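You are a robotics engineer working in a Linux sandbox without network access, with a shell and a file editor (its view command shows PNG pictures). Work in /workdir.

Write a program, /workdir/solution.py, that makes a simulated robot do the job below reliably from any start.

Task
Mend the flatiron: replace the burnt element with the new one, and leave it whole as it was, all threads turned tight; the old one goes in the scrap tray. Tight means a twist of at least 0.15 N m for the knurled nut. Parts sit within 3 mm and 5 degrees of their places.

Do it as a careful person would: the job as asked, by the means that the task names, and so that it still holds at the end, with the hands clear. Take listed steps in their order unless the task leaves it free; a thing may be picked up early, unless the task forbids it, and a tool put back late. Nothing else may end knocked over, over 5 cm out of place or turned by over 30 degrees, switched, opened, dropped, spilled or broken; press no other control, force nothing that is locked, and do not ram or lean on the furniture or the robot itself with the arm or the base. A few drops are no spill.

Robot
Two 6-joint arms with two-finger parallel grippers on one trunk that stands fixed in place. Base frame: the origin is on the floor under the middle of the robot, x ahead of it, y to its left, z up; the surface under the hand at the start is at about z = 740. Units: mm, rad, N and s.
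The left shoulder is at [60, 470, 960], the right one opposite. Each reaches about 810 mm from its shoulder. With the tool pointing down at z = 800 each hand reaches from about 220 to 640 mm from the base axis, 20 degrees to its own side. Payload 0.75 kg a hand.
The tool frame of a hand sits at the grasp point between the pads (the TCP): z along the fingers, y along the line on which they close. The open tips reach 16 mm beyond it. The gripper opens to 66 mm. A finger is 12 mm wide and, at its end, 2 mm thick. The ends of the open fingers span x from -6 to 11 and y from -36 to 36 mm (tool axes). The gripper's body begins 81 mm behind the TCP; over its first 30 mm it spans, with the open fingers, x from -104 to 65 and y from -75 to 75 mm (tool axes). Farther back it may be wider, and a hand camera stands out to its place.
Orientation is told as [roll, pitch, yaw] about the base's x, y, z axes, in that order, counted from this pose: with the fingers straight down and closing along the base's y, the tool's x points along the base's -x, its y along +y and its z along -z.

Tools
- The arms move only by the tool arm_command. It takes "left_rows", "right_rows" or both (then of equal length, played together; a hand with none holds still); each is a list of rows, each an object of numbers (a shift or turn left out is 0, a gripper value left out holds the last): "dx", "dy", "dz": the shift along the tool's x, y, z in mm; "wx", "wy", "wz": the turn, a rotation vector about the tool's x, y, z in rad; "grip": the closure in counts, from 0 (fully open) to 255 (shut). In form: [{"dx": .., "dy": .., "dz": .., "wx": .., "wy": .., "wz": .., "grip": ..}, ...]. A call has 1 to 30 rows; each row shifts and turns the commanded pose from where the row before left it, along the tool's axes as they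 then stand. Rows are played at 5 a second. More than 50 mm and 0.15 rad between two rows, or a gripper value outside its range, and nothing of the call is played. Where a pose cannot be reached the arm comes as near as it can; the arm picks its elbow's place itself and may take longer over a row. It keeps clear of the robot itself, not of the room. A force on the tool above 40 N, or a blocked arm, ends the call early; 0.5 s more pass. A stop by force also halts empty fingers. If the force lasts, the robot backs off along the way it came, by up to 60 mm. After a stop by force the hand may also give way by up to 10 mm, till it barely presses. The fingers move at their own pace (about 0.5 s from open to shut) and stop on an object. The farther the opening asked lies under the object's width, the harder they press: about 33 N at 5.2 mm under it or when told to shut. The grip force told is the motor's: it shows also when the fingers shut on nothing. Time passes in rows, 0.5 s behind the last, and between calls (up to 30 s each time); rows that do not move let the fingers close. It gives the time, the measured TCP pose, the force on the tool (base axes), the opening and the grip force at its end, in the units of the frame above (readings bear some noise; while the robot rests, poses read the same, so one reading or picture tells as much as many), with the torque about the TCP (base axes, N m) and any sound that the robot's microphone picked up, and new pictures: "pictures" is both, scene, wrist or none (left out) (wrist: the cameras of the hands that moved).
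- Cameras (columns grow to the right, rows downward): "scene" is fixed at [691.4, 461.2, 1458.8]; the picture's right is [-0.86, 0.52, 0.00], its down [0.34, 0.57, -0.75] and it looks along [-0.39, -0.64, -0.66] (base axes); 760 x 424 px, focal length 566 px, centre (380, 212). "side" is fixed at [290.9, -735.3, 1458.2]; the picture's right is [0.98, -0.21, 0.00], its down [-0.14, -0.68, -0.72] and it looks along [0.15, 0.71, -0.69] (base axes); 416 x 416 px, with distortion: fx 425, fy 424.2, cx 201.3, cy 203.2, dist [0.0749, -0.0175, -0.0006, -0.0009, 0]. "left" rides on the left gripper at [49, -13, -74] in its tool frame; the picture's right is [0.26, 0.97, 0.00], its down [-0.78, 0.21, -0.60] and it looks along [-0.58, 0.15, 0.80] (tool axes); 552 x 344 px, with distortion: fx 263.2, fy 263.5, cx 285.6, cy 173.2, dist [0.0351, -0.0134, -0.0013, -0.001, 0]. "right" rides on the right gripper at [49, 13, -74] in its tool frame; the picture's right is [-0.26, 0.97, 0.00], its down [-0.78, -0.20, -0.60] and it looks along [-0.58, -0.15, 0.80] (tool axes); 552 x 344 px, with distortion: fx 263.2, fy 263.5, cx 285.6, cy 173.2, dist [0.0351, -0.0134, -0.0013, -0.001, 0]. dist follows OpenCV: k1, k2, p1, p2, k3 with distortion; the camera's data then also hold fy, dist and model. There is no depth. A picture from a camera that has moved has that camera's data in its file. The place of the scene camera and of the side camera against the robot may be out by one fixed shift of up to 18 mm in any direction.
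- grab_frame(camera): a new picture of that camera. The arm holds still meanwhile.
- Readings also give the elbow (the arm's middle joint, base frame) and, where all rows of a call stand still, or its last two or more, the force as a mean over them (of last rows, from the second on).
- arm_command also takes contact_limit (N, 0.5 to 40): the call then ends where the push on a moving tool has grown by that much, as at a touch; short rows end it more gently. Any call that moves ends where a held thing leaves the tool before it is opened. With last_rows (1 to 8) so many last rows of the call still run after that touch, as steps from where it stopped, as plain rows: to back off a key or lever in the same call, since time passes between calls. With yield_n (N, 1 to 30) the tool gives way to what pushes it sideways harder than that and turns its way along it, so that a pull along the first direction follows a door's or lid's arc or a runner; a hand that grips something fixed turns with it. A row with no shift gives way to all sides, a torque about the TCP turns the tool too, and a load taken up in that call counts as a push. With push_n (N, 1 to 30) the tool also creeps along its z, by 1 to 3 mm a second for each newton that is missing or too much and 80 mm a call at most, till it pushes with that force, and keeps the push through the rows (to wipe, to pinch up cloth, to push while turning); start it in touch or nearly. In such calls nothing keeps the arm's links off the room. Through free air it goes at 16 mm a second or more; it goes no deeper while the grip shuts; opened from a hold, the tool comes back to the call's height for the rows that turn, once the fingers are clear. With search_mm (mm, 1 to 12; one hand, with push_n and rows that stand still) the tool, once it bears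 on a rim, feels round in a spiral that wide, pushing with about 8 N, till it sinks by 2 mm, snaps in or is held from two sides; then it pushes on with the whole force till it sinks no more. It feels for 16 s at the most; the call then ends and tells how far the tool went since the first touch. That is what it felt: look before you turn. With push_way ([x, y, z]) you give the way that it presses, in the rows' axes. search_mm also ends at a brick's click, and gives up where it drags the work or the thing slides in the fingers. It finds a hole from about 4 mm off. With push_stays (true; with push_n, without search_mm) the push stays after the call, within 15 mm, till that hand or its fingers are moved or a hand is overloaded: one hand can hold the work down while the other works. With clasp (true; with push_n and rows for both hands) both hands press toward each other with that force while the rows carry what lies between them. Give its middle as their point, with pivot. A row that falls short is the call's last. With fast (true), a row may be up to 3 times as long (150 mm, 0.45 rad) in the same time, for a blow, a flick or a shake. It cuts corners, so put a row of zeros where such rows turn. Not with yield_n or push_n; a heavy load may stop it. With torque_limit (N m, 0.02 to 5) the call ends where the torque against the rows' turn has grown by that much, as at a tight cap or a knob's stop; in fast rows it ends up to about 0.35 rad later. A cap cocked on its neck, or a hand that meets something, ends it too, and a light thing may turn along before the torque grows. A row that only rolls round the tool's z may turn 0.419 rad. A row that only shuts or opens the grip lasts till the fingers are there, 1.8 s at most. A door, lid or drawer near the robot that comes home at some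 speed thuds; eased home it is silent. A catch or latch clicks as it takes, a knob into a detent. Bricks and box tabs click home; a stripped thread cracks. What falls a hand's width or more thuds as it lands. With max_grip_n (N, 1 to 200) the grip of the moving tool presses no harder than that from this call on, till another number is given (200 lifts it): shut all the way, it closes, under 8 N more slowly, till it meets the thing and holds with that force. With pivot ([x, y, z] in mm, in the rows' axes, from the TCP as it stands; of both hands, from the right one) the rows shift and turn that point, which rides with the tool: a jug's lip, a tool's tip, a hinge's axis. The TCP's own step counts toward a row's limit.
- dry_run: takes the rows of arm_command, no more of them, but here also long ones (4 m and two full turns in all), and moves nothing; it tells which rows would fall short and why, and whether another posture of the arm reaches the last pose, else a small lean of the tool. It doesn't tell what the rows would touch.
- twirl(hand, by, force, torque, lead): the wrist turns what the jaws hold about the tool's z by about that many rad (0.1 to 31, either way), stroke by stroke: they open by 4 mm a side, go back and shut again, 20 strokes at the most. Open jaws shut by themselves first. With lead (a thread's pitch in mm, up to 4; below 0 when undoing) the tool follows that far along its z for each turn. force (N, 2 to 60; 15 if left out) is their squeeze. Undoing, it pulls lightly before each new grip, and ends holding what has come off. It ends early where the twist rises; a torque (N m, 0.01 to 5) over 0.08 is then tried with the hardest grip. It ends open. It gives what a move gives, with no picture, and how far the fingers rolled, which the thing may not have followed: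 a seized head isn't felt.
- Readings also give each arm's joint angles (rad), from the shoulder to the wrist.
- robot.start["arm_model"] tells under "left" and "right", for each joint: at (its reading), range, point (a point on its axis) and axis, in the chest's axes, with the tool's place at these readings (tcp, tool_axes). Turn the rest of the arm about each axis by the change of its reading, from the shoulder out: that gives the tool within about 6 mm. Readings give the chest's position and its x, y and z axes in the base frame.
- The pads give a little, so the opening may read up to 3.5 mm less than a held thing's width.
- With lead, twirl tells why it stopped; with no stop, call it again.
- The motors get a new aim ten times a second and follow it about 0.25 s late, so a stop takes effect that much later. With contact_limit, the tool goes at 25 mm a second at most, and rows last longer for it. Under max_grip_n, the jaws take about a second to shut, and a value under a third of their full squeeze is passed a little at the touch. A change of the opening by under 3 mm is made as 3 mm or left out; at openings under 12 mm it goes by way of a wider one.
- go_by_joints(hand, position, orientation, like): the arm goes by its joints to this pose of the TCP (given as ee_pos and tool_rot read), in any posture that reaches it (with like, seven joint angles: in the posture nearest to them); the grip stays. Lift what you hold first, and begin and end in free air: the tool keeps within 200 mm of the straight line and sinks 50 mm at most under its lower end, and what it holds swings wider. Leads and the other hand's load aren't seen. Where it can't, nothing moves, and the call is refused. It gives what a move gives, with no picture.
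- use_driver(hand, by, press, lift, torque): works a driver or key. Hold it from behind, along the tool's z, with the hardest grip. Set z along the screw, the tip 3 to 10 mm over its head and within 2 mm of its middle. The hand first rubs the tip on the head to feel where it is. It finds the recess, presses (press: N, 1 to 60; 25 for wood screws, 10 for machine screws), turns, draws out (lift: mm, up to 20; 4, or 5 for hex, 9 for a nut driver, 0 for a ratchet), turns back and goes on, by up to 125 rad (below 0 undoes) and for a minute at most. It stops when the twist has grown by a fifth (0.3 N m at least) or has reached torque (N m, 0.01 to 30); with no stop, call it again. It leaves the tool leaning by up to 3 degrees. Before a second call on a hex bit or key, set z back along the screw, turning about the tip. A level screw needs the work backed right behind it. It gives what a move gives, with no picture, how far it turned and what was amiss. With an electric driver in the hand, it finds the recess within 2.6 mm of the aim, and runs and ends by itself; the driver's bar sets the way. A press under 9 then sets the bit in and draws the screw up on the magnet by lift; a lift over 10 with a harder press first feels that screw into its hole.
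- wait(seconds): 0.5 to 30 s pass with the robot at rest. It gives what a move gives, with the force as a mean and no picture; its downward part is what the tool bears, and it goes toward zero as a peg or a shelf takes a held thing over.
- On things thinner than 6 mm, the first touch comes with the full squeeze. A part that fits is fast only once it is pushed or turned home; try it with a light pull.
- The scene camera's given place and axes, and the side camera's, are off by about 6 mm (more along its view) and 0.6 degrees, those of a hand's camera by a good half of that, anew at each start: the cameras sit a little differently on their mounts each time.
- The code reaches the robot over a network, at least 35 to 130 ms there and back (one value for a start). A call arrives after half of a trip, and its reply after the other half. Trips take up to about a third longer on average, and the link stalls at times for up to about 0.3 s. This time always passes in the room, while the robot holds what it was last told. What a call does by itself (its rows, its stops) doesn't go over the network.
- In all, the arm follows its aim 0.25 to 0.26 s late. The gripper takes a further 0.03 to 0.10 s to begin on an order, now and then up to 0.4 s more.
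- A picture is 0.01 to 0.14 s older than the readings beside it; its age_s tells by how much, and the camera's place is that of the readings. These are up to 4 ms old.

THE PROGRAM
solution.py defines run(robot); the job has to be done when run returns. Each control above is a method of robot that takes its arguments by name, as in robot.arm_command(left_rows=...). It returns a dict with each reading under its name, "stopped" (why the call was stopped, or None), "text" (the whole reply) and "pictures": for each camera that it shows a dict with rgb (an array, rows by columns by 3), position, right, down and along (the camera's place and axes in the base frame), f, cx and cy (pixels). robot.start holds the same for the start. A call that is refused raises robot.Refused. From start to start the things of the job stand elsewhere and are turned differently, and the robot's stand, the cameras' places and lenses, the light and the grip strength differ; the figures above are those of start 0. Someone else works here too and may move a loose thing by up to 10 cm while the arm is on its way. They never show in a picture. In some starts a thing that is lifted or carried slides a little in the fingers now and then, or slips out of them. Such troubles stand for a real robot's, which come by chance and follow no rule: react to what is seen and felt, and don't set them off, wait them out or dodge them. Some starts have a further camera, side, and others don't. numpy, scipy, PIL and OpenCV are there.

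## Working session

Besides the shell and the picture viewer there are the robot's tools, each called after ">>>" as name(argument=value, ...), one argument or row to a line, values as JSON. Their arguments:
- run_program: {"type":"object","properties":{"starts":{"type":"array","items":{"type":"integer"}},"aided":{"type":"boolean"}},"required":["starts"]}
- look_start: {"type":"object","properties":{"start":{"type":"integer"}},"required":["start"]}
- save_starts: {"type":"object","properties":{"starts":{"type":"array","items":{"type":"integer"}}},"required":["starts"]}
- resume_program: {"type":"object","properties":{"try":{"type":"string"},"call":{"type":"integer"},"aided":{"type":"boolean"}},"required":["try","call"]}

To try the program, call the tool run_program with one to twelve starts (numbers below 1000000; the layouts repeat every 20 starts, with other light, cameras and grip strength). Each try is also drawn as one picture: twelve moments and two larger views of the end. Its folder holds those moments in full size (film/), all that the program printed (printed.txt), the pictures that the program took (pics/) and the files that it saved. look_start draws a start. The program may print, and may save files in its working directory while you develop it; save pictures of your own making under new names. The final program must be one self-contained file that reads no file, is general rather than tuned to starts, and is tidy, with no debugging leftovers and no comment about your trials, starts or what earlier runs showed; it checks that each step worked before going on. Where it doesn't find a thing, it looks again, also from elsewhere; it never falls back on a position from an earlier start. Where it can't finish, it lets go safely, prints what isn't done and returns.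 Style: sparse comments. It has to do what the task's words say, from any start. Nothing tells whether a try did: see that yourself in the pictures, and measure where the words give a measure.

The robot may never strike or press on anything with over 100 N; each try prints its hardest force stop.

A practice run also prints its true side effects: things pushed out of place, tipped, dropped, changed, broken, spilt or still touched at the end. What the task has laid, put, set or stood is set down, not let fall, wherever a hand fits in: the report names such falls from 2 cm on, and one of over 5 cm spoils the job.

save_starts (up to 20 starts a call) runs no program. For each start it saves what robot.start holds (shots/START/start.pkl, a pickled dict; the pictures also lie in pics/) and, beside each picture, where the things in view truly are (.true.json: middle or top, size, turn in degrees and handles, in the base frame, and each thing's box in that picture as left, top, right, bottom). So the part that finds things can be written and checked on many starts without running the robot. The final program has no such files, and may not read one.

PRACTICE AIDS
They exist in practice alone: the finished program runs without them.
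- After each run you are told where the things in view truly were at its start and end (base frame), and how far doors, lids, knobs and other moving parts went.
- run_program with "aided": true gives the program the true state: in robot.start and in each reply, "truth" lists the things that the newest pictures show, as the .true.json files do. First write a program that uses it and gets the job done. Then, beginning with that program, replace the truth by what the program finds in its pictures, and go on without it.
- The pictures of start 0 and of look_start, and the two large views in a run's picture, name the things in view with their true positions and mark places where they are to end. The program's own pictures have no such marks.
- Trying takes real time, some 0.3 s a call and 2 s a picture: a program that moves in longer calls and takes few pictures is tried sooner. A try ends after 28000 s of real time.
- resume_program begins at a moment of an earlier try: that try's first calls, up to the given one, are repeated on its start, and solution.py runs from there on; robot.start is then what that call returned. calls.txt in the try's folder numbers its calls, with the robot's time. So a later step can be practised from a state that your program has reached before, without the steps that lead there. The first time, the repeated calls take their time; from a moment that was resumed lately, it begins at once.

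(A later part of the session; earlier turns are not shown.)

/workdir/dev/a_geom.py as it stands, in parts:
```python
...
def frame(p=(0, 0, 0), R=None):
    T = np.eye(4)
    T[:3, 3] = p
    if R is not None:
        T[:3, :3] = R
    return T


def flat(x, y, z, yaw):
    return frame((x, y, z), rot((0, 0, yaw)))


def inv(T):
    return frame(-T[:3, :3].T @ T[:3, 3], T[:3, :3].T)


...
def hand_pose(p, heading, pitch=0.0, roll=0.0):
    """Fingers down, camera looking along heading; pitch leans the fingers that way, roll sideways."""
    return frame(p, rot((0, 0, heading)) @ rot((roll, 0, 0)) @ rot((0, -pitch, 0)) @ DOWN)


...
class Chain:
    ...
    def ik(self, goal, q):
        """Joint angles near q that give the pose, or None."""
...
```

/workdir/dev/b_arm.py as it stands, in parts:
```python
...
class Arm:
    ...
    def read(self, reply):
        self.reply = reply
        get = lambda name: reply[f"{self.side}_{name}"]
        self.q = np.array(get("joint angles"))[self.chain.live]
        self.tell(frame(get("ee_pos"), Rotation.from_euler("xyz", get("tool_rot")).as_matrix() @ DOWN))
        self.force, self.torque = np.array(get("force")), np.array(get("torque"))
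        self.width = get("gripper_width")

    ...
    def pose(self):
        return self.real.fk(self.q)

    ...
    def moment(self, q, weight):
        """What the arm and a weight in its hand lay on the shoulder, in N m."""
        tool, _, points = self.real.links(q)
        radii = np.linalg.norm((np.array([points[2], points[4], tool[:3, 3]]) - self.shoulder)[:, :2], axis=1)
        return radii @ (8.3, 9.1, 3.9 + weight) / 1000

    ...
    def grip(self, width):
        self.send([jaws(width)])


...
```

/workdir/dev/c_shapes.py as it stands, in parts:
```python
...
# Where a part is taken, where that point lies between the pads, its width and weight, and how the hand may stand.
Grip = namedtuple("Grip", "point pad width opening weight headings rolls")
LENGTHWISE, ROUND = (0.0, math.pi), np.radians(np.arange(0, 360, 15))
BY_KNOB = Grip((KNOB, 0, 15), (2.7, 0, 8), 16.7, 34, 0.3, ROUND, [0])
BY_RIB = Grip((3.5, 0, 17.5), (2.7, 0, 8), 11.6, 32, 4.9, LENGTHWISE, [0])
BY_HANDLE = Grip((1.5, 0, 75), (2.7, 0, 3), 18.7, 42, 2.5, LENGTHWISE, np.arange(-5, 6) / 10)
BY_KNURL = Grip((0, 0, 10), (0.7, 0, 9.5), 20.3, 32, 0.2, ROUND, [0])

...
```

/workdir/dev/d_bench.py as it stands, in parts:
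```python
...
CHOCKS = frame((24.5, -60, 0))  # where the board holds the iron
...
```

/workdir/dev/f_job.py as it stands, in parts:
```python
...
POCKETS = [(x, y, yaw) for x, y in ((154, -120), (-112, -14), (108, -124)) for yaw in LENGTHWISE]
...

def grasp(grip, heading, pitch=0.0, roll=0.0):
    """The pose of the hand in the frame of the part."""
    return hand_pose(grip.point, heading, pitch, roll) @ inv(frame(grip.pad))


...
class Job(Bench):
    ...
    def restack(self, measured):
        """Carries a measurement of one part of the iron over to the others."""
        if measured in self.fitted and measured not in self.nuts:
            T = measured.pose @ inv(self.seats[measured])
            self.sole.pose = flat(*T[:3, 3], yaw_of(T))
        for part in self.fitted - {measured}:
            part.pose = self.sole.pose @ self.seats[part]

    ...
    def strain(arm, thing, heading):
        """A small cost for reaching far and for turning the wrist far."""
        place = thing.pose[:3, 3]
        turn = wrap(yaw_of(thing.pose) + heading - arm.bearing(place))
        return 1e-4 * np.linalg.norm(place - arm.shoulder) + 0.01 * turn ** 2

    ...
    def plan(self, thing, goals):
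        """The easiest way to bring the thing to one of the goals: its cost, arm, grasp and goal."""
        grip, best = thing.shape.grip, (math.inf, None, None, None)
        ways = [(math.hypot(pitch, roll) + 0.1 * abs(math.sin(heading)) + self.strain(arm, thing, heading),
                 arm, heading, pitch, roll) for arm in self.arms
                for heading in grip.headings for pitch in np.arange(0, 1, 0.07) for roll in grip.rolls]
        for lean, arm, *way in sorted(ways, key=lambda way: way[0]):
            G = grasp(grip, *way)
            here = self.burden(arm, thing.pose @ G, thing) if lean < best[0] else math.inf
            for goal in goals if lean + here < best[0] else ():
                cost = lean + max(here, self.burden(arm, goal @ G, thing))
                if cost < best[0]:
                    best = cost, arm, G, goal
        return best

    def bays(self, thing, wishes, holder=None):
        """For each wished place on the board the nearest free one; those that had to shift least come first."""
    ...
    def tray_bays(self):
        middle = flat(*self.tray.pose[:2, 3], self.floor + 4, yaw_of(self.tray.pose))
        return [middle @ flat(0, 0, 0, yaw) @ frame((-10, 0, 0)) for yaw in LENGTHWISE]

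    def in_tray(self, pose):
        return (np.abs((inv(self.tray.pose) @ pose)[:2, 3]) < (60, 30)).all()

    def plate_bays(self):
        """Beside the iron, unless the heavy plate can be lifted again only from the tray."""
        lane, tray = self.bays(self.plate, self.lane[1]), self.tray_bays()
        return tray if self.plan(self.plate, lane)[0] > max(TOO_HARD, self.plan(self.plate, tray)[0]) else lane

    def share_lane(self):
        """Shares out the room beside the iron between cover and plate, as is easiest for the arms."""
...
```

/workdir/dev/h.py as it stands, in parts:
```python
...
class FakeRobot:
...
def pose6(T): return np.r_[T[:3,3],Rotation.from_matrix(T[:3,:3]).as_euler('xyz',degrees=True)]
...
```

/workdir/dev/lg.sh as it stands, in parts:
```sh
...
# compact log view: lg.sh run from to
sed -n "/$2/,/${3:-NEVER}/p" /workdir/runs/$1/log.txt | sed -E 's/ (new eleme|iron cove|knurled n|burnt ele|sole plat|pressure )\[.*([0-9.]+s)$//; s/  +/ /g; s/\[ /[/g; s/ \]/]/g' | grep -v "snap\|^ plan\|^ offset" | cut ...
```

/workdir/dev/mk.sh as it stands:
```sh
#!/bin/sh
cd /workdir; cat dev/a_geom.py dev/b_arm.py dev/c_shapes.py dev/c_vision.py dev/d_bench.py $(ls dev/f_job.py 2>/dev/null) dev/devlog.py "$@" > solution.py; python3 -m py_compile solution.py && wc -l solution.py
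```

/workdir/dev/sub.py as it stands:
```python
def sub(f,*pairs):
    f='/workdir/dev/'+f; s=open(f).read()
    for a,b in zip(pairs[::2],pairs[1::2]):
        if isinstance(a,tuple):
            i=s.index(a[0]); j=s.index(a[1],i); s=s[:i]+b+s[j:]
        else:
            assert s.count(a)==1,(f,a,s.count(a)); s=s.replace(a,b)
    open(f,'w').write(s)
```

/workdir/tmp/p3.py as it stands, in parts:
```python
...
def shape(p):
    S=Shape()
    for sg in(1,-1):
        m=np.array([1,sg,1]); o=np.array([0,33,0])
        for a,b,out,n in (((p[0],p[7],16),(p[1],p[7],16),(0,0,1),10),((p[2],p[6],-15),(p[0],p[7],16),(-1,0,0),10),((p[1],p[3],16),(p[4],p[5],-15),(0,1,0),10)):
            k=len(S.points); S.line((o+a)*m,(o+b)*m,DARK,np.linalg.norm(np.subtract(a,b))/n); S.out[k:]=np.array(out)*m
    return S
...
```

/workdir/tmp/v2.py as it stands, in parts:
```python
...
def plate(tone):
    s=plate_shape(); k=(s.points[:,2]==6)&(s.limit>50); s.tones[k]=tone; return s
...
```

```bash
cd /workdir; python3 - <<'E'
exec(open('dev/sub.py').read())
sub('c_shapes.py','"point pad width opening weight headings rolls"','"point pad width opening weight headings"','ROUND, [0])\nBY_RIB','ROUND)\nBY_RIB','4.9, LENGTHWISE, [0])','4.9, LENGTHWISE)','2.5, LENGTHWISE, np.arange(-5, 6) / 10)','2.5, LENGTHWISE)','0.2, ROUND, [0])','0.2, ROUND)')
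sub('f_job.py','def grasp(grip, heading, pitch=0.0, roll=0.0):','def grasp(grip, heading, pitch):','hand_pose(grip.point, heading, pitch, roll)','hand_pose(grip.point, heading, pitch)',
('        ways = [(math.hypot(pitch, roll)','        for lean, arm, *way'),'''        ways = [(pitch + 0.1 * abs(math.sin(heading)) + self.strain(arm, thing, heading), arm, heading, pitch)
                for arm in self.arms for heading in grip.headings for pitch in np.arange(0, 1.1, 0.07)]
''')
E
cat > tmp/plan.py <<'E'
exec(open('/workdir/dev/h.py').read())
def setup(st,bx,by):
    J=Job(FakeRobot(st)); J.board.pose=flat(bx,by,752,-math.pi/2); J.sole.pose=J.board.pose@CHOCKS; J.restack(J.sole)
    J.new.pose=J.board.pose@frame((-215,-60,10)); J.tray.pose=J.board.pose@flat(243,0,0,math.pi/2); return J
def go(J,t,goals,fit=False):
    c,arm,G,goal=J.plan(t,goals)
    if arm is None: print('   ',t.name,'NONE',len(goals)); return False
    M=[arm.moment(arm.real.ik(T@G,arm.resting),t.shape.grip.weight) for T in(t.pose,goal)]
    print(f'    {t.name[:8]:8} {c:.2f} {arm.side[0]} pitch {math.degrees(math.acos(-G[2,2])):.0f} M {M[0]:.1f} {M[1]:.1f} to',pose6(inv(J.board.pose)@goal)[[0,1,5]].round())
    t.pose=goal; (J.fitted.add if fit else J.fitted.discard)(t); return True
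if __name__=='__main__':
  for st,bx,by in ((0,420,-100),(1,420,0),(5,520,0),(7,420,50),(9,470,0),(12,520,-100),(15,470,-50)):
    if sys.argv[1:] and str(st) not in sys.argv[1:]: continue
    J=setup(st,bx,by); t0=time.time(); J.share_lane(); print(st,bx,by,'lane',J.lane[0],f'{time.time()-t0:.0f}s')
    for n,w in zip(J.nuts,(POCKETS[4],POCKETS[2])): n.pose=J.board.pose@flat(w[0],w[1],0,0); J.fitted.discard(n)
    go(J,J.cover,J.bays(J.cover,J.lane[0])) and go(J,J.plate,J.plate_bays()) and go(J,J.old,J.bays(J.old,J.lane[1]) if J.in_tray(J.plate.pose) else J.tray_bays()) and go(J,J.new,[J.sole.pose@J.seats[J.new]],1)
E
(OMP_NUM_THREADS=1 python3 tmp/plan.py 0 1 5 7 > tmp/o1 2>&1 &  OMP_NUM_THREADS=1 python3 tmp/plan.py 9 12 15 > tmp/o2 2>&1; wait); cat tmp/o1 tmp/o2
```

```text
0 420 -100 lane [(-198, 74, 0)] 1s
    cover    1.19 l pitch 52 M 11.3 10.1 to [-198.   74.    0.]
    pressure 0.05 r pitch 0 M 10.0 10.8 to [ 90.  46. -49.]
    burnt el 0.05 r pitch 0 M 8.5 7.5 to [243.  10. -90.]
    new elem 0.34 l pitch 16 M 7.1 10.4 to [ 24. -60.   0.]
1 420 0 lane [(-198, 74, 0)] 2s
    cover    0.13 l pitch 4 M 11.2 9.9 to [-198.   74.    0.]
    pressure 0.48 r pitch 24 M 10.9 11.1 to [ 90.  46. -49.]
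    burnt el 0.06 r pitch 0 M 10.0 8.2 to [243.  10. -90.]
    new elem 0.05 l pitch 0 M 6.4 9.5 to [ 24. -60.   0.]
5 520 0 lane [(-198, 74, 0)] 2s
    cover    0.77 l pitch 40 M 11.2 11.2 to [-198.   74.    0.]
    pressure 3.19 r pitch 36 M 12.1 10.1 to [243.  10. -90.]
    burnt el 0.49 r pitch 24 M 10.2 10.7 to [ 90.  46. -49.]
    new elem 0.20 l pitch 8 M 7.7 10.3 to [ 24. -60.   0.]
7 420 50 lane [(30, 74, 0)] 2s
    cover    0.69 l pitch 36 M 9.2 11.2 to [30. 74.  0.]
    pressure 0.39 l pitch 16 M 11.3 10.3 to [-208.   68.    0.]
    burnt el 0.23 r pitch 8 M 10.4 7.4 to [243. -10.  90.]
    new elem 0.05 l pitch 0 M 5.9 8.8 to [ 24. -60.   0.]
9 470 0 lane [(-198, 74, 0)] 3s
    cover    0.42 l pitch 20 M 11.1 10.4 to [-198.   74.    0.]
    pressure 1.76 r pitch 32 M 11.4 11.6 to [ 90.  46. -49.]
    burnt el 0.13 r pitch 4 M 10.3 8.8 to [243.  10. -90.]
    new elem 0.06 l pitch 0 M 7.1 10.1 to [ 24. -60.   0.]
12 520 -100 lane [(30, 74, 0)] 2s
    cover    1.86 r pitch 52 M 9.2 11.5 to [30. 74.  0.]
    pressure 0.27 r pitch 12 M 11.2 10.1 to [243.  10. -90.]
    burnt el 0.66 l pitch 32 M 10.6 9.9 to [-208.   68.    0.]
    new elem 0.65 l pitch 32 M 7.9 10.6 to [ 24. -60.   0.]
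15 470 -50 lane [(-198, 74, 0)] 1s
    cover    0.84 l pitch 44 M 11.2 10.6 to [-198.   74.    0.]
    pressure 0.55 r pitch 28 M 10.7 11.1 to [ 90.  46. -49.]
    burnt el 0.06 r pitch 0 M 9.8 8.6 to [243.  10. -90.]
    new elem 0.24 l pitch 8 M 7.3 10.4 to [ 24. -60.   0.]
```

```bash
cd /workdir && for s in 224 226; do echo "== $s"; n=$(grep -n "held thing left" runs/026_start$s/log.txt | head -1 | cut -d: -f1); sed -n "$((n-9)),$((n+26))p" runs/026_start$s/log.txt | sed -E 's/ (new eleme|iron cove|knurled n|burnt ele|sole plat|pressure )\[.*([0-9.]+s)$//; s/  +/ /g; s/\[ /[/g; s/ \]/]/g' | grep -v "snap\| w 6[56]" | cut -c1-175; done; grep -n "cannot reach" -B3 runs/026_start234/log.txt | cut -c1-160 | head
```

```text
== 224
#243 2102s t=592.1 4r l p [360. 253.3 791.8] e [0.1 -0.2 0.2] [0.1 0.3 -0.] F [0.2 -1.2 1.5] T [0.09 0.05 0.03] w 33.6 0.1 
#244 2103s t=593.1 2r l p [360. 253.3 786.1] e [0.1 -0.3 0.5] [0.1 0.3 -0.] F [1.2 -1. 1.6] T [0.05 0.07 0.02] w 33.6 0.1 
 approach 14.6s
#245 2107s t=594.1 1r l p [359.8 253.3 785.2] e [-0.1 -0.3 -0.4] [-0. 0.1 0.1] F [1.6 -0.4 11.1] T [0.12 0.28 0.01] w 16.6 32.3 
 clasp 3.9s
#246 2112s t=595.8 5r l p [360.7 252.1 811.2] e [1. -1.2 1.] [-0.2 -0.1 0.1] F [0.8 0.3 -2.6] T [-0.06 -0.11 -0.03] w 16.6 33.5 
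 refit [247] True new element 0.74/153 [-236.6 0.41 35.84 -0.1 0.04 0.83]
 lift 6.4s
#248 2118s t=598.1 4r l p [361.9 253. 853.6] e [0.8 0.8 1.8] [0.1 -0.1 -0.2] F [1. -0.7 0.8] T [0.05 0.04 -0.02] w 0.0 26.0 stopped in row 4 (left hand): the held thing left t
#249 2120s t=599.2 1r l p [361.9 253. 853.6] e [0.8 0.8 1.8] [0.1 -0.1 -0.2] F [0.4 -0.4 0.1] T [0.05 0.04 -0.04] w 34.0 0.0 
#250 2122s t=600.8 5r l p [363.6 251.5 902.] e [2. -1.2 3.4] [-0.3 -0.6 0.1] F [1.2 -0.2 -2.1] T [-0.1 -0.12 0.] w 34.0 0.0 
 release 4.1s
 recover 4.1s
 plan new element 0.05 left [180. 0. 180.] [360. -21. 762. -90.] 0.1s
#251 2128s t=604.8 16r l p [308.8 202. 902.8] e [1.8 -1.6 1.4] [-0.2 -0.6 0.1] F [2.9 -3.4 -0.3] T [0.06 0.13 0.01] w 34.0 0.0 
 search new element [253, 255] False [362.29 216.27 830.66 0.01 0.15 -89.83] 0.74 moved [0. 0. 0.] 1.1s
#263 2162s t=624.1 19r r p [187.6 158.8 891.6] e [1.7 0.9 2.5] [0.1 0.4 -0.2] F [-0.1 -9.7 -0.6] T [0.1 0.03 0.02] w 33.6 0.0 
 search new element [261, 265, 267, 269] True [359.58 225.9 763.56 0.19 0.44 -88.58] 0.85 moved [-2.7 9.6 -67.1] 26.0s
== 226
#241 2108s t=560.7 2r l p [355.5 248.3 786.7] e [-0. -0.2 -0.3] [-0.1 -0.1 0.2] F [-0.4 -0.4 1.5] T [0.05 0.13 0.05] w 33.6 0.1 
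 approach 14.2s
#242 2111s t=561.7 1r l p [355. 248.4 786.] e [-0.5 -0.1 -1.] [0.1 0.1 0.2] F [-1.3 0.5 3.] T [-0.1 -0.21 -0.02] w 16.6 33.1 
 clasp 3.2s
#243 2117s t=563.3 5r l p [354.9 248.2 810.3] e [-0. -0.2 -0.8] [0.1 0.1 0.1] F [0.6 -0.6 -3.8] T [-0.07 -0.06 0.01] w 16.6 33.1 
 refit [244] True new element 0.75/167 [-237.56 0.89 33.84 -0.3 0.22 0.12]
 lift 6.9s
#245 2122s t=565.3 4r l p [353.5 249.4 853.6] e [-1.9 1. 0.2] [0. 0.1 -0.1] F [0.1 -0.1 -4.1] T [-0.11 -0.1 0.02] w 16.6 33.5 
#246 2127s t=567.5 13r l p [355.8 132.9 856.8] e [-0.7 122. 3.5] [0. -0.1 -0.3] F [-0.3 1.4 -0.3] T [-0.05 0.04 0.] w 0.0 25.9 stopped in row 6 (left hand): the held thing lef
#247 2128s t=568.5 1r l p [355.8 133. 856.8] e [-0.6 122.1 3.5] [0.1 -0. -0.3] F [1.6 -1.3 0.3] T [-0.03 0.06 -0.02] w 33.9 0.0 
#248 2130s t=570.1 5r l p [355.3 130.9 910.] e [-0.4 -1.9 8.2] [-0.7 -0.6 -0.4] F [0.7 -0.9 -3.] T [-0.11 -0.02 -0.01] w 33.9 0.0 
 release 3.2s
 recover 3.2s
 plan new element 0.05 left [180. 0. 180.] [357. -26. 764. -90.] 0.1s
#249 2134s t=573.6 14r l p [304.8 97.4 903.7] e [0.9 -0.5 3.5] [-0. -0.4 -0.] F [0.7 -2.3 -0.3] T [0.07 0.01 0.02] w 33.9 0.0 
 search new element [251, 253] False [356.15 96.42 834.23 0.08 0.02 -89.77] 0.75 moved [0. 0. 0.] 2.1s
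#261 2168s t=592.1 16r r p [233.8 71.9 951.5] e [-0. 1.8 -1.4] [-0.3 0.3 0.2] F [-1.4 -7.2 -1.3] T [0.08 0.01 -0.01] w 33.6 0.1 
 search new element [259, 263, 265, 267] False [356.15 96.42 834.23 0.08 0.02 -89.77] 0.75 moved [0. 0. 0.] 28.7s
```

View /workdir/runs/026_start226/film.png

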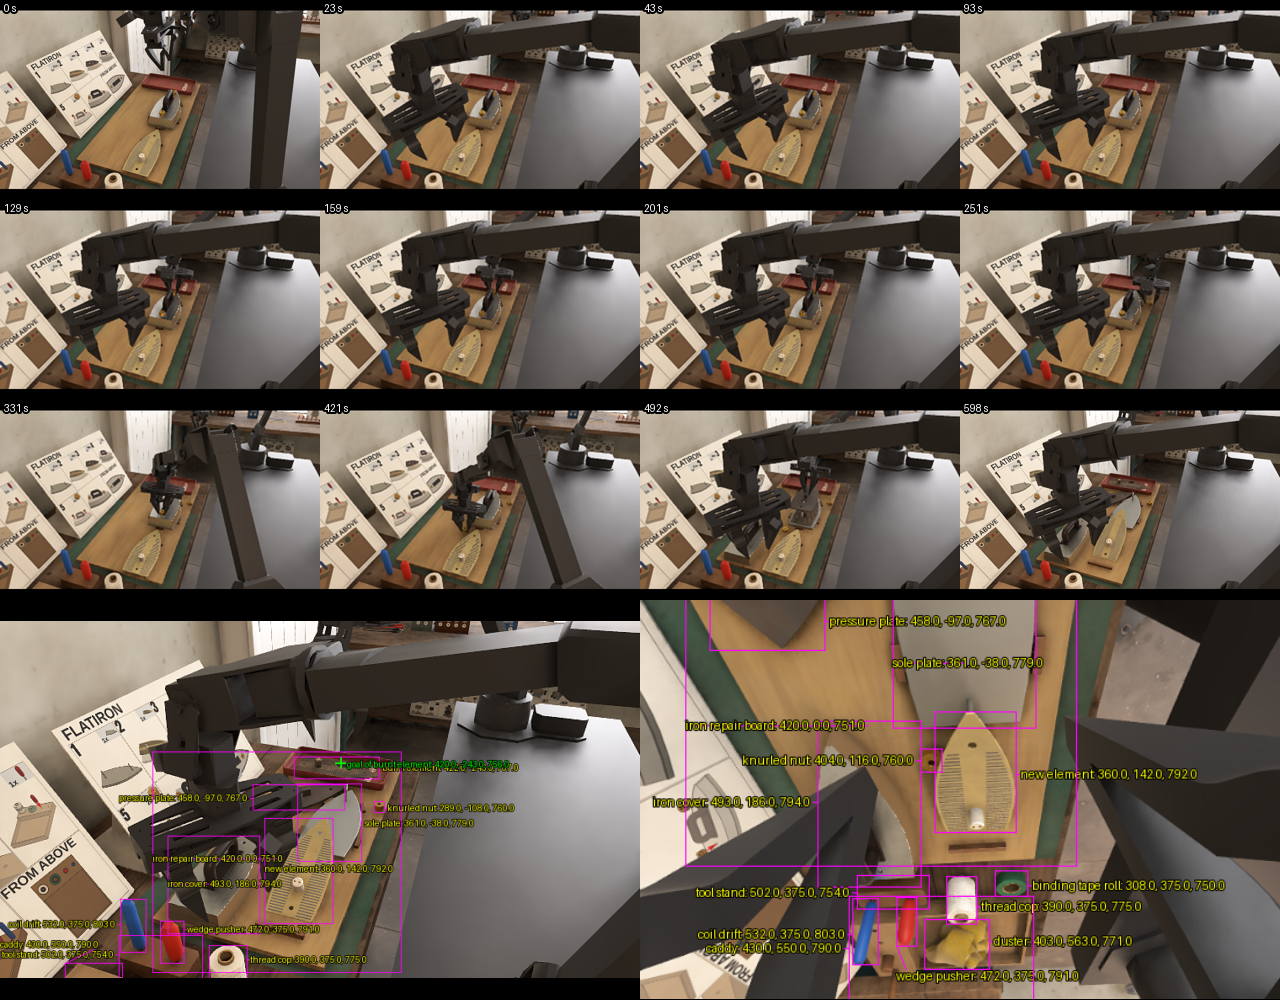

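```bash
cd /workdir && wc -l dev/*.py && cat dev/mk.sh
```

```text
   163 dev/a_geom.py
   200 dev/b_arm.py
    76 dev/b_arm0.py
    38 dev/base0.py
   190 dev/c_shapes.py
   284 dev/c_vision.py
   172 dev/d_bench.py
    91 dev/devlog.py
    26 dev/e1.py
    12 dev/e10.py
    21 dev/e11.py
    26 dev/e12.py
    23 dev/e13.py
     3 dev/e14.py
    10 dev/e15.py
    19 dev/e2.py
    18 dev/e3.py
    16 dev/e4.py
    28 dev/e5.py
    25 dev/e6.py
    40 dev/e7.py
    30 dev/e8.py
    32 dev/e9.py
   517 dev/f_job.py
    20 dev/fing.py
    30 dev/fit.py
    43 dev/fit2.py
    39 dev/fric.py
     1 dev/full.py
    13 dev/g_run.py
    95 dev/h.py
     7 dev/jt.py
     9 dev/lm.py
    14 dev/mont.py
    22 dev/ortho.py
    13 dev/plot.py
    29 dev/prof.py
    21 dev/q.py
   100 dev/sfm.py
     8 dev/sub.py
     7 dev/t.py
  2531 total
#!/bin/sh
cd /workdir; cat dev/a_geom.py dev/b_arm.py dev/c_shapes.py dev/c_vision.py dev/d_bench.py $(ls dev/f_job.py 2>/dev/null) dev/devlog.py "$@" > solution.py; python3 -m py_compile solution.py && wc -l solution.py
```

```bash
cd /workdir && cat dev/a_geom.py dev/b_arm.py
```

```text
"""Replace the burnt element of a flatiron with two soft arms and their wrist cameras."""
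import contextlib
import copy
import itertools
import math
from collections import namedtuple
from functools import partial

import cv2
import numpy as np
from scipy import ndimage, sparse, spatial
from scipy.spatial.transform import Rotation

DOWN = np.diag([-1.0, 1.0, -1.0])
UP = np.array([0.0, 0.0, 1.0])


class Trouble(Exception):
    """A step did not work and could not be put right."""


class Slip(Trouble):
    """A step went wrong and can be tried again."""


# ---------------------------------------------------------------- geometry

def rot(v):
    return cv2.Rodrigues(np.asarray(v, float).reshape(3, 1))[0]


def rotvec(R):
    return Rotation.from_matrix(R[:3, :3]).as_rotvec()


def frame(p=(0, 0, 0), R=None):
    T = np.eye(4)
    T[:3, 3] = p
    if R is not None:
        T[:3, :3] = R
    return T


def flat(x, y, z, yaw):
    return frame((x, y, z), rot((0, 0, yaw)))


def inv(T):
    return frame(-T[:3, :3].T @ T[:3, 3], T[:3, :3].T)


def apply(T, pts):
    return np.asarray(pts, float) @ T[:3, :3].T + T[:3, 3]


def shifted(T, d):
    return frame(T[:3, 3] + d, T[:3, :3])


def raised(T, dz):
    return shifted(T, UP * dz)


def between(A, B, s):
    return frame(A[:3, 3] + s * (B[:3, 3] - A[:3, 3]), A[:3, :3] @ rot(s * rotvec(inv(A) @ B)))


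def apart(A, B):
    """Distance and angle between two poses."""
    return np.linalg.norm(A[:3, 3] - B[:3, 3]), np.linalg.norm(rotvec(inv(A) @ B))


def yaw_of(T):
    return math.atan2(T[1, 0], T[0, 0])


def tilt_of(T):
    return math.acos(min(1.0, T[2, 2]))


def wrap(a):
    return (a + math.pi) % (2 * math.pi) - math.pi


def unit(v):
    v = np.asarray(v, float)
    return v / np.linalg.norm(v, axis=-1, keepdims=True)


def skew(v):
    S = np.zeros(v.shape[:-1] + (3, 3))
    S[..., 0, 1], S[..., 0, 2], S[..., 1, 2] = -v[..., 2], v[..., 1], -v[..., 0]
    return S - np.swapaxes(S, -1, -2)


def twisted(T, d):
    return frame(T[:3, 3] + d[:3], rot(d[3:]) @ T[:3, :3])


def twist(T, ref):
    return np.r_[T[:3, 3] - ref[:3, 3], rotvec(T @ inv(ref))]


def spread(side, height, tilt, yaw):
    """How uncertain a pose is, in mm and degrees."""
    return np.r_[side, side, height, np.radians([tilt, tilt, yaw])]


def hand_pose(p, heading, pitch=0.0, roll=0.0):
    """Fingers down, camera looking along heading; pitch leans the fingers that way, roll sideways."""
    return frame(p, rot((0, 0, heading)) @ rot((roll, 0, 0)) @ rot((0, -pitch, 0)) @ DOWN)


def camera_pose(picture):
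    axes = np.array([picture[k] for k in ("right", "down", "along")]).T
    return frame(picture["position"], Rotation.from_matrix(axes).as_matrix())


class Chain:
    """Kinematics of one arm, in the terms of its motor readings."""

    def __init__(self, start, side):
        m = start["arm_model"][side]
        chest = frame(start["chest position"], np.array(start["chest axes"], float).T)
        self.live = [j for j, a in enumerate(m["axis"]) if np.linalg.norm(a) > 0.5]
        self.axes = unit(np.array(m["axis"])[self.live]) @ chest[:3, :3].T
        self.points = apply(chest, np.array(m["point"])[self.live])
        self.at = np.array(m["at"])[self.live]
        self.range = np.array(m["range"])[self.live]
        self.tool = chest @ frame(m["tcp"], Rotation.from_matrix(np.array(m["tool_axes"]).T).as_matrix())

    def altered(self, offsets, shoulder):
        """The same arm with its joints misread by the offsets and its shoulder shifted and turned."""
        other, pivot = copy.copy(self), frame(self.points[1])
        G = twisted(pivot, shoulder) @ inv(pivot)
        other.at, other.tool = self.at - offsets, G @ self.tool
        other.axes, other.points = self.axes @ G[:3, :3].T, apply(G, self.points)
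        return other

    def links(self, q):
        T, axes, points = np.eye(4), [], []
        for a, c, d in zip(self.axes, self.points, q - self.at):
            axes.append(T[:3, :3] @ a)
            points.append(T[:3, :3] @ c + T[:3, 3])
            R = rot(a * d)
            T = T @ frame(c - R @ c, R)
        return T @ self.tool, np.array(axes), np.array(points)

    def fk(self, q):
        return self.links(q)[0]

    def ik(self, goal, q):
        """Joint angles near q that give the pose, or None."""
        q = np.array(q, float)
        for _ in range(40):
            T, axes, points = self.links(q)
            err = np.r_[goal[:3, 3] - T[:3, 3], 200 * rotvec(goal @ inv(T))]
            if np.abs(err).max() < 2e-3:
                return q
            J = np.r_[np.cross(axes, T[:3, 3] - points).T, 200 * axes.T]
            step = np.linalg.solve(J.T @ J + np.eye(6), J.T @ err)
            q = np.clip(q + step * min(1.0, 0.5 / np.abs(step).max()), self.range[:, 0], self.range[:, 1])
        return None


# ---------------------------------------------------------------- the soft arm

class Arm:
    """One arm. Poses are corrected by its calibration; orders lead each joint through its friction."""
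    BENT, STRETCHED = 0.64, 0.54
    SLACK = np.radians([0.07, 0.09, 0.1, 0.07, 0.07, 0.12])
    GIVE = np.radians([0, 0, 0.6, 0.8, 0.6, 0])  # for each N m of a load
    STRENGTH = 12.35  # N m that the shoulder can still raise
    # How far each joint rests from its order after a move down (row 0) or up (row 1) its range, and the scatter.
    TRAIL = np.radians([[0.08, 1.55, 0.9, 0.25, 0.25, 0], [-0.08, 0, 0.2, 0.12, 0, -0.2]])
    SCATTER = np.radians([0.1, 0.2, 0.25, 0.2, 0.25, 0.22])

    def __init__(self, robot, side):
        self.robot, self.side = robot, side
        self.chain, self.load, self.hold = Chain(robot.start, side), None, None
        self.read(robot.start)
        self.told_mount = inv(self.told) @ camera_pose(robot.start["pictures"][side])
        self.expected = np.zeros(18)
        self.calibrate(self.expected)
        self.trail = self.TRAIL.copy()
        self.doubt = np.diag(np.r_[self.SCATTER, self.SCATTER, spread(3, 3, 0.3, 0.3)] ** 2)
        self.order = self.q - np.radians([-0.07, 0.45, 0.2, 0.15, 0.3, -0.15])
        self.aim = self.chain.fk(self.order)
        self.goal = self.pose
        self.shoulder = self.chain.points[1]
        self.outward = np.sign(self.shoulder[1])
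        self.rest = hand_pose((330, 420 * self.outward, 990), -0.6 * self.outward)
        self.resting = self.chain.ik(self.rest, self.q)

    def calibrate(self, errors):
        """Errors of the six joints, of the shoulder's place and of the camera's mount."""
        self.errors = errors
        self.real = self.chain.altered(errors[:6], errors[6:12])
        self.mount = twisted(np.eye(4), errors[12:]) @ self.told_mount

    def sway(self, q, point):
        """How each of these errors shifts and turns a point that rides with the camera."""
        tool, axes, points = self.real.links(q)
        turns = lambda axes, at: np.c_[np.cross(axes, point - at), axes]
        base, hand = np.eye(3), tool[:3, :3].T
        return np.r_[turns(axes, points), np.c_[base, 0 * base], turns(base, points[1]),
                     np.c_[hand, 0 * hand], turns(hand, tool[:3, 3])].T

    def read(self, reply):
        self.reply = reply
        get = lambda name: reply[f"{self.side}_{name}"]
        self.q = np.array(get("joint angles"))[self.chain.live]
        self.tell(frame(get("ee_pos"), Rotation.from_euler("xyz", get("tool_rot")).as_matrix() @ DOWN))
        self.force, self.torque = np.array(get("force")), np.array(get("torque"))
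        self.width = get("gripper_width")

    def tell(self, pose):
        q = self.chain.ik(pose, self.q)
        self.told, self.q = pose, self.q if q is None else q
        if self.load:
            self.load.pose = self.pose @ self.hold

    @property
    def pose(self):
        return self.real.fk(self.q)

    def bearing(self, point):
        return math.atan2(point[1] - self.shoulder[1], point[0] - self.shoulder[0])

    @property
    def weight(self):
        return self.load.shape.grip.weight if self.load else 0.0

    def moment(self, q, weight):
        """What the arm and a weight in its hand lay on the shoulder, in N m."""
        tool, _, points = self.real.links(q)
        radii = np.linalg.norm((np.array([points[2], points[4], tool[:3, 3]]) - self.shoulder)[:, :2], axis=1)
        return radii @ (8.3, 9.1, 3.9 + weight) / 1000

    def sag(self, q):
        tool, axes, points = self.real.links(q)
        sag = -self.weight * np.cross(axes, tool[:3, 3] - points)[:, 2] / 1000 * self.GIVE
        sag[1] = math.radians(0.2) * (self.moment(q, self.weight) - 8)
        return sag

    def reaches(self, pose, bent=BENT):
        if np.linalg.norm(pose[:3, 3] - 200 * pose[:3, 2] - self.shoulder) > 615:
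            return False
        q = self.real.ik(pose, self.resting)
        return q is not None and q[2] > bent and q[1] < 1.17 and abs(q[3]) < 1.3 and q[4] > 0.3 and abs(q[5]) < 2.3

    def eased(self, pose):
        """The pose, leaned about the TCP as far as it takes to reach it."""
        axis = unit(np.cross(pose[:3, 3] - self.shoulder, UP))
        for lean in np.arange(0, 0.9, 0.03):
            leaned = twisted(pose, np.r_[0, 0, 0, axis * lean])
            if self.reaches(leaned):
                return leaned
        return pose

    def send(self, rows, **options):
        reply = self.robot.arm_command(**{self.side + "_rows": rows}, **options)
        self.read(reply)
        if reply["stopped"]:
            self.aim, self.order = self.told, self.q
            raise Slip(f"the {self.side} arm was stopped: {reply['stopped']}")

    def rows(self, order):
        aim = self.chain.fk(order)
        dist, angle = apart(self.aim, aim)
        rise = math.radians(np.clip((self.STRENGTH - self.moment(order, self.weight)) / 0.4, 0.5, 5))
        n = max(1, math.ceil(max(dist / 48, angle / 0.145, (self.order[1] - order[1]) / rise)))
        aims = [between(self.aim, aim, k / n) for k in range(n + 1)]
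        steps = [inv(a) @ b for a, b in zip(aims, aims[1:])]
        self.aim, self.order = aim, order
        return [dict(zip(("dx", "dy", "dz", "wx", "wy", "wz"), map(float, np.r_[s[:3, 3], rotvec(s)]))) for s in steps]

    def follow(self, path, free=True):
        """Leads the joints along a path from where they are; in free air it also learns their friction."""
        q, order, way, rows = self.q, self.order, np.zeros(6), []
        for want in path:
            go = np.abs(want - q) > self.SLACK
            way = np.where(go, np.sign(want - q), way)
            order = np.where(go, want - self.sag(want) - np.where(way > 0, self.trail[1], self.trail[0]), order)
            q = np.where(go, want, q)
            rows += self.rows(order)
        rows.append({})
        for i in range(0, len(rows), 30):
            self.send(rows[i:i + 30])
        if free:
            self.learn(way)

    def learn(self, way):
        """Shares out the miss of a move between the friction and the commanded pose, which is never told."""
        _, axes, points = self.chain.links(self.order)
        drift = np.linalg.pinv(np.r_[np.cross(axes, (400, 0, 900) - points).T, axes.T])
        H = np.c_[np.diag(way < 0), np.diag(way > 0), drift * np.abs(way)[:, None]]
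        miss = self.q - self.order - self.sag(self.q) - np.where(way > 0, self.trail[1], self.trail[0])
        self.doubt += np.diag(np.r_[0.6 * np.tile(self.SCATTER, 2), spread(0.1, 0.1, 0.01, 0.01)] ** 2)
        gain = self.doubt @ H.T @ np.linalg.inv(H @ self.doubt @ H.T + np.diag(self.SCATTER ** 2))
        change = gain @ np.clip(miss, -0.025, 0.025)
        self.doubt -= gain @ H @ self.doubt
        span = 3.5 * self.SCATTER
        self.trail = np.clip(self.trail + change[:12].reshape(2, 6), self.TRAIL - span, self.TRAIL + span)
        self.order = self.order + drift @ change[12:]
        self.aim = self.chain.fk(self.order)

    def move(self, goal, step=30.0, free=True, stir=0.0):
        """Straight move. The wrist makes up for big joints whose share is too small to shift them, and with
        stir it leads the fingers round a spiral that grows to that radius."""
        begin, q, path = self.pose, self.q, []
        dist, angle = apart(begin, goal)
        n = max(1, math.ceil(max(dist / step, angle / 0.1)))
        for k in range(1, n + 1):
            pose = between(begin, goal, k / n)
            want = self.real.ik(pose, q)
            if want is None or want[2] < min(self.STRETCHED, q[2] - 0.02):
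                raise Slip(f"the {self.side} arm cannot reach {np.round(pose[:3, 3])}")
            want[:3] = np.where(np.abs(want - q) > self.SLACK, want, q)[:3]
            T, axes, points = self.real.links(want)
            J = np.r_[np.cross(axes, T[:3, 3] - points).T[:2, 3:], 60 * axes.T[:, 3:]]
            aside = (pose - T)[:2, 3] + stir * k / n * (k < n) * np.array([math.cos(k), math.sin(k)])
            want[3:] += np.linalg.lstsq(J, np.r_[aside, 60 * rotvec(pose @ inv(T))], rcond=None)[0]
            q = want
            path.append(want)
        self.goal = goal
        self.follow(path, free)

    def trim(self, goal, marks, within=0.3):
        """With the wrist alone, brings marks (tool frame) over the places that they have at goal."""
        for _ in range(5):
            T, axes, points = self.real.links(self.q)
            miss = (apply(goal, marks) - apply(T, marks))[:, :2]
            J = np.concatenate([np.cross(axes[3:], p - points[3:]).T[:2] for p in apply(T, marks)])
            turns = np.linalg.solve(J.T @ J + 64 * np.eye(3), J.T @ miss.ravel())
            if np.linalg.norm(miss, axis=1).max() < within or (np.abs(turns) < self.SLACK[3:]).all():
                break
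            self.follow([self.q + np.r_[0, 0, 0, turns]])

    def settle(self, goal, side=0.6, height=1.2, tries=5):
        for _ in range(tries):
            self.move(goal)
            miss = self.pose[:3, 3] - goal[:3, 3]
            if np.hypot(*miss[:2]) < side and abs(miss[2]) < height and apart(self.pose, goal)[1] < 0.012:
                break

    def relax(self):
        """Sets the orders midway in the joints' friction, so that the hand does not creep."""
        self.send(self.rows(self.q - self.sag(self.q) - self.trail.mean(0)))

    def roll(self, angle, rate=0.41):
        """Rows that turn the tool about its own axis."""
        n = math.ceil(abs(angle) / rate)
        self.aim = self.aim @ frame(R=rot((0, 0, angle)))
        self.order = self.chain.ik(self.aim, self.order)
        return [{"wz": angle / n}] * n

    def grip(self, width):
        self.send([jaws(width)])


def jaws(width):
    return {"grip": float(np.clip(255 * (1 - width / 66), 0, 255))}
```

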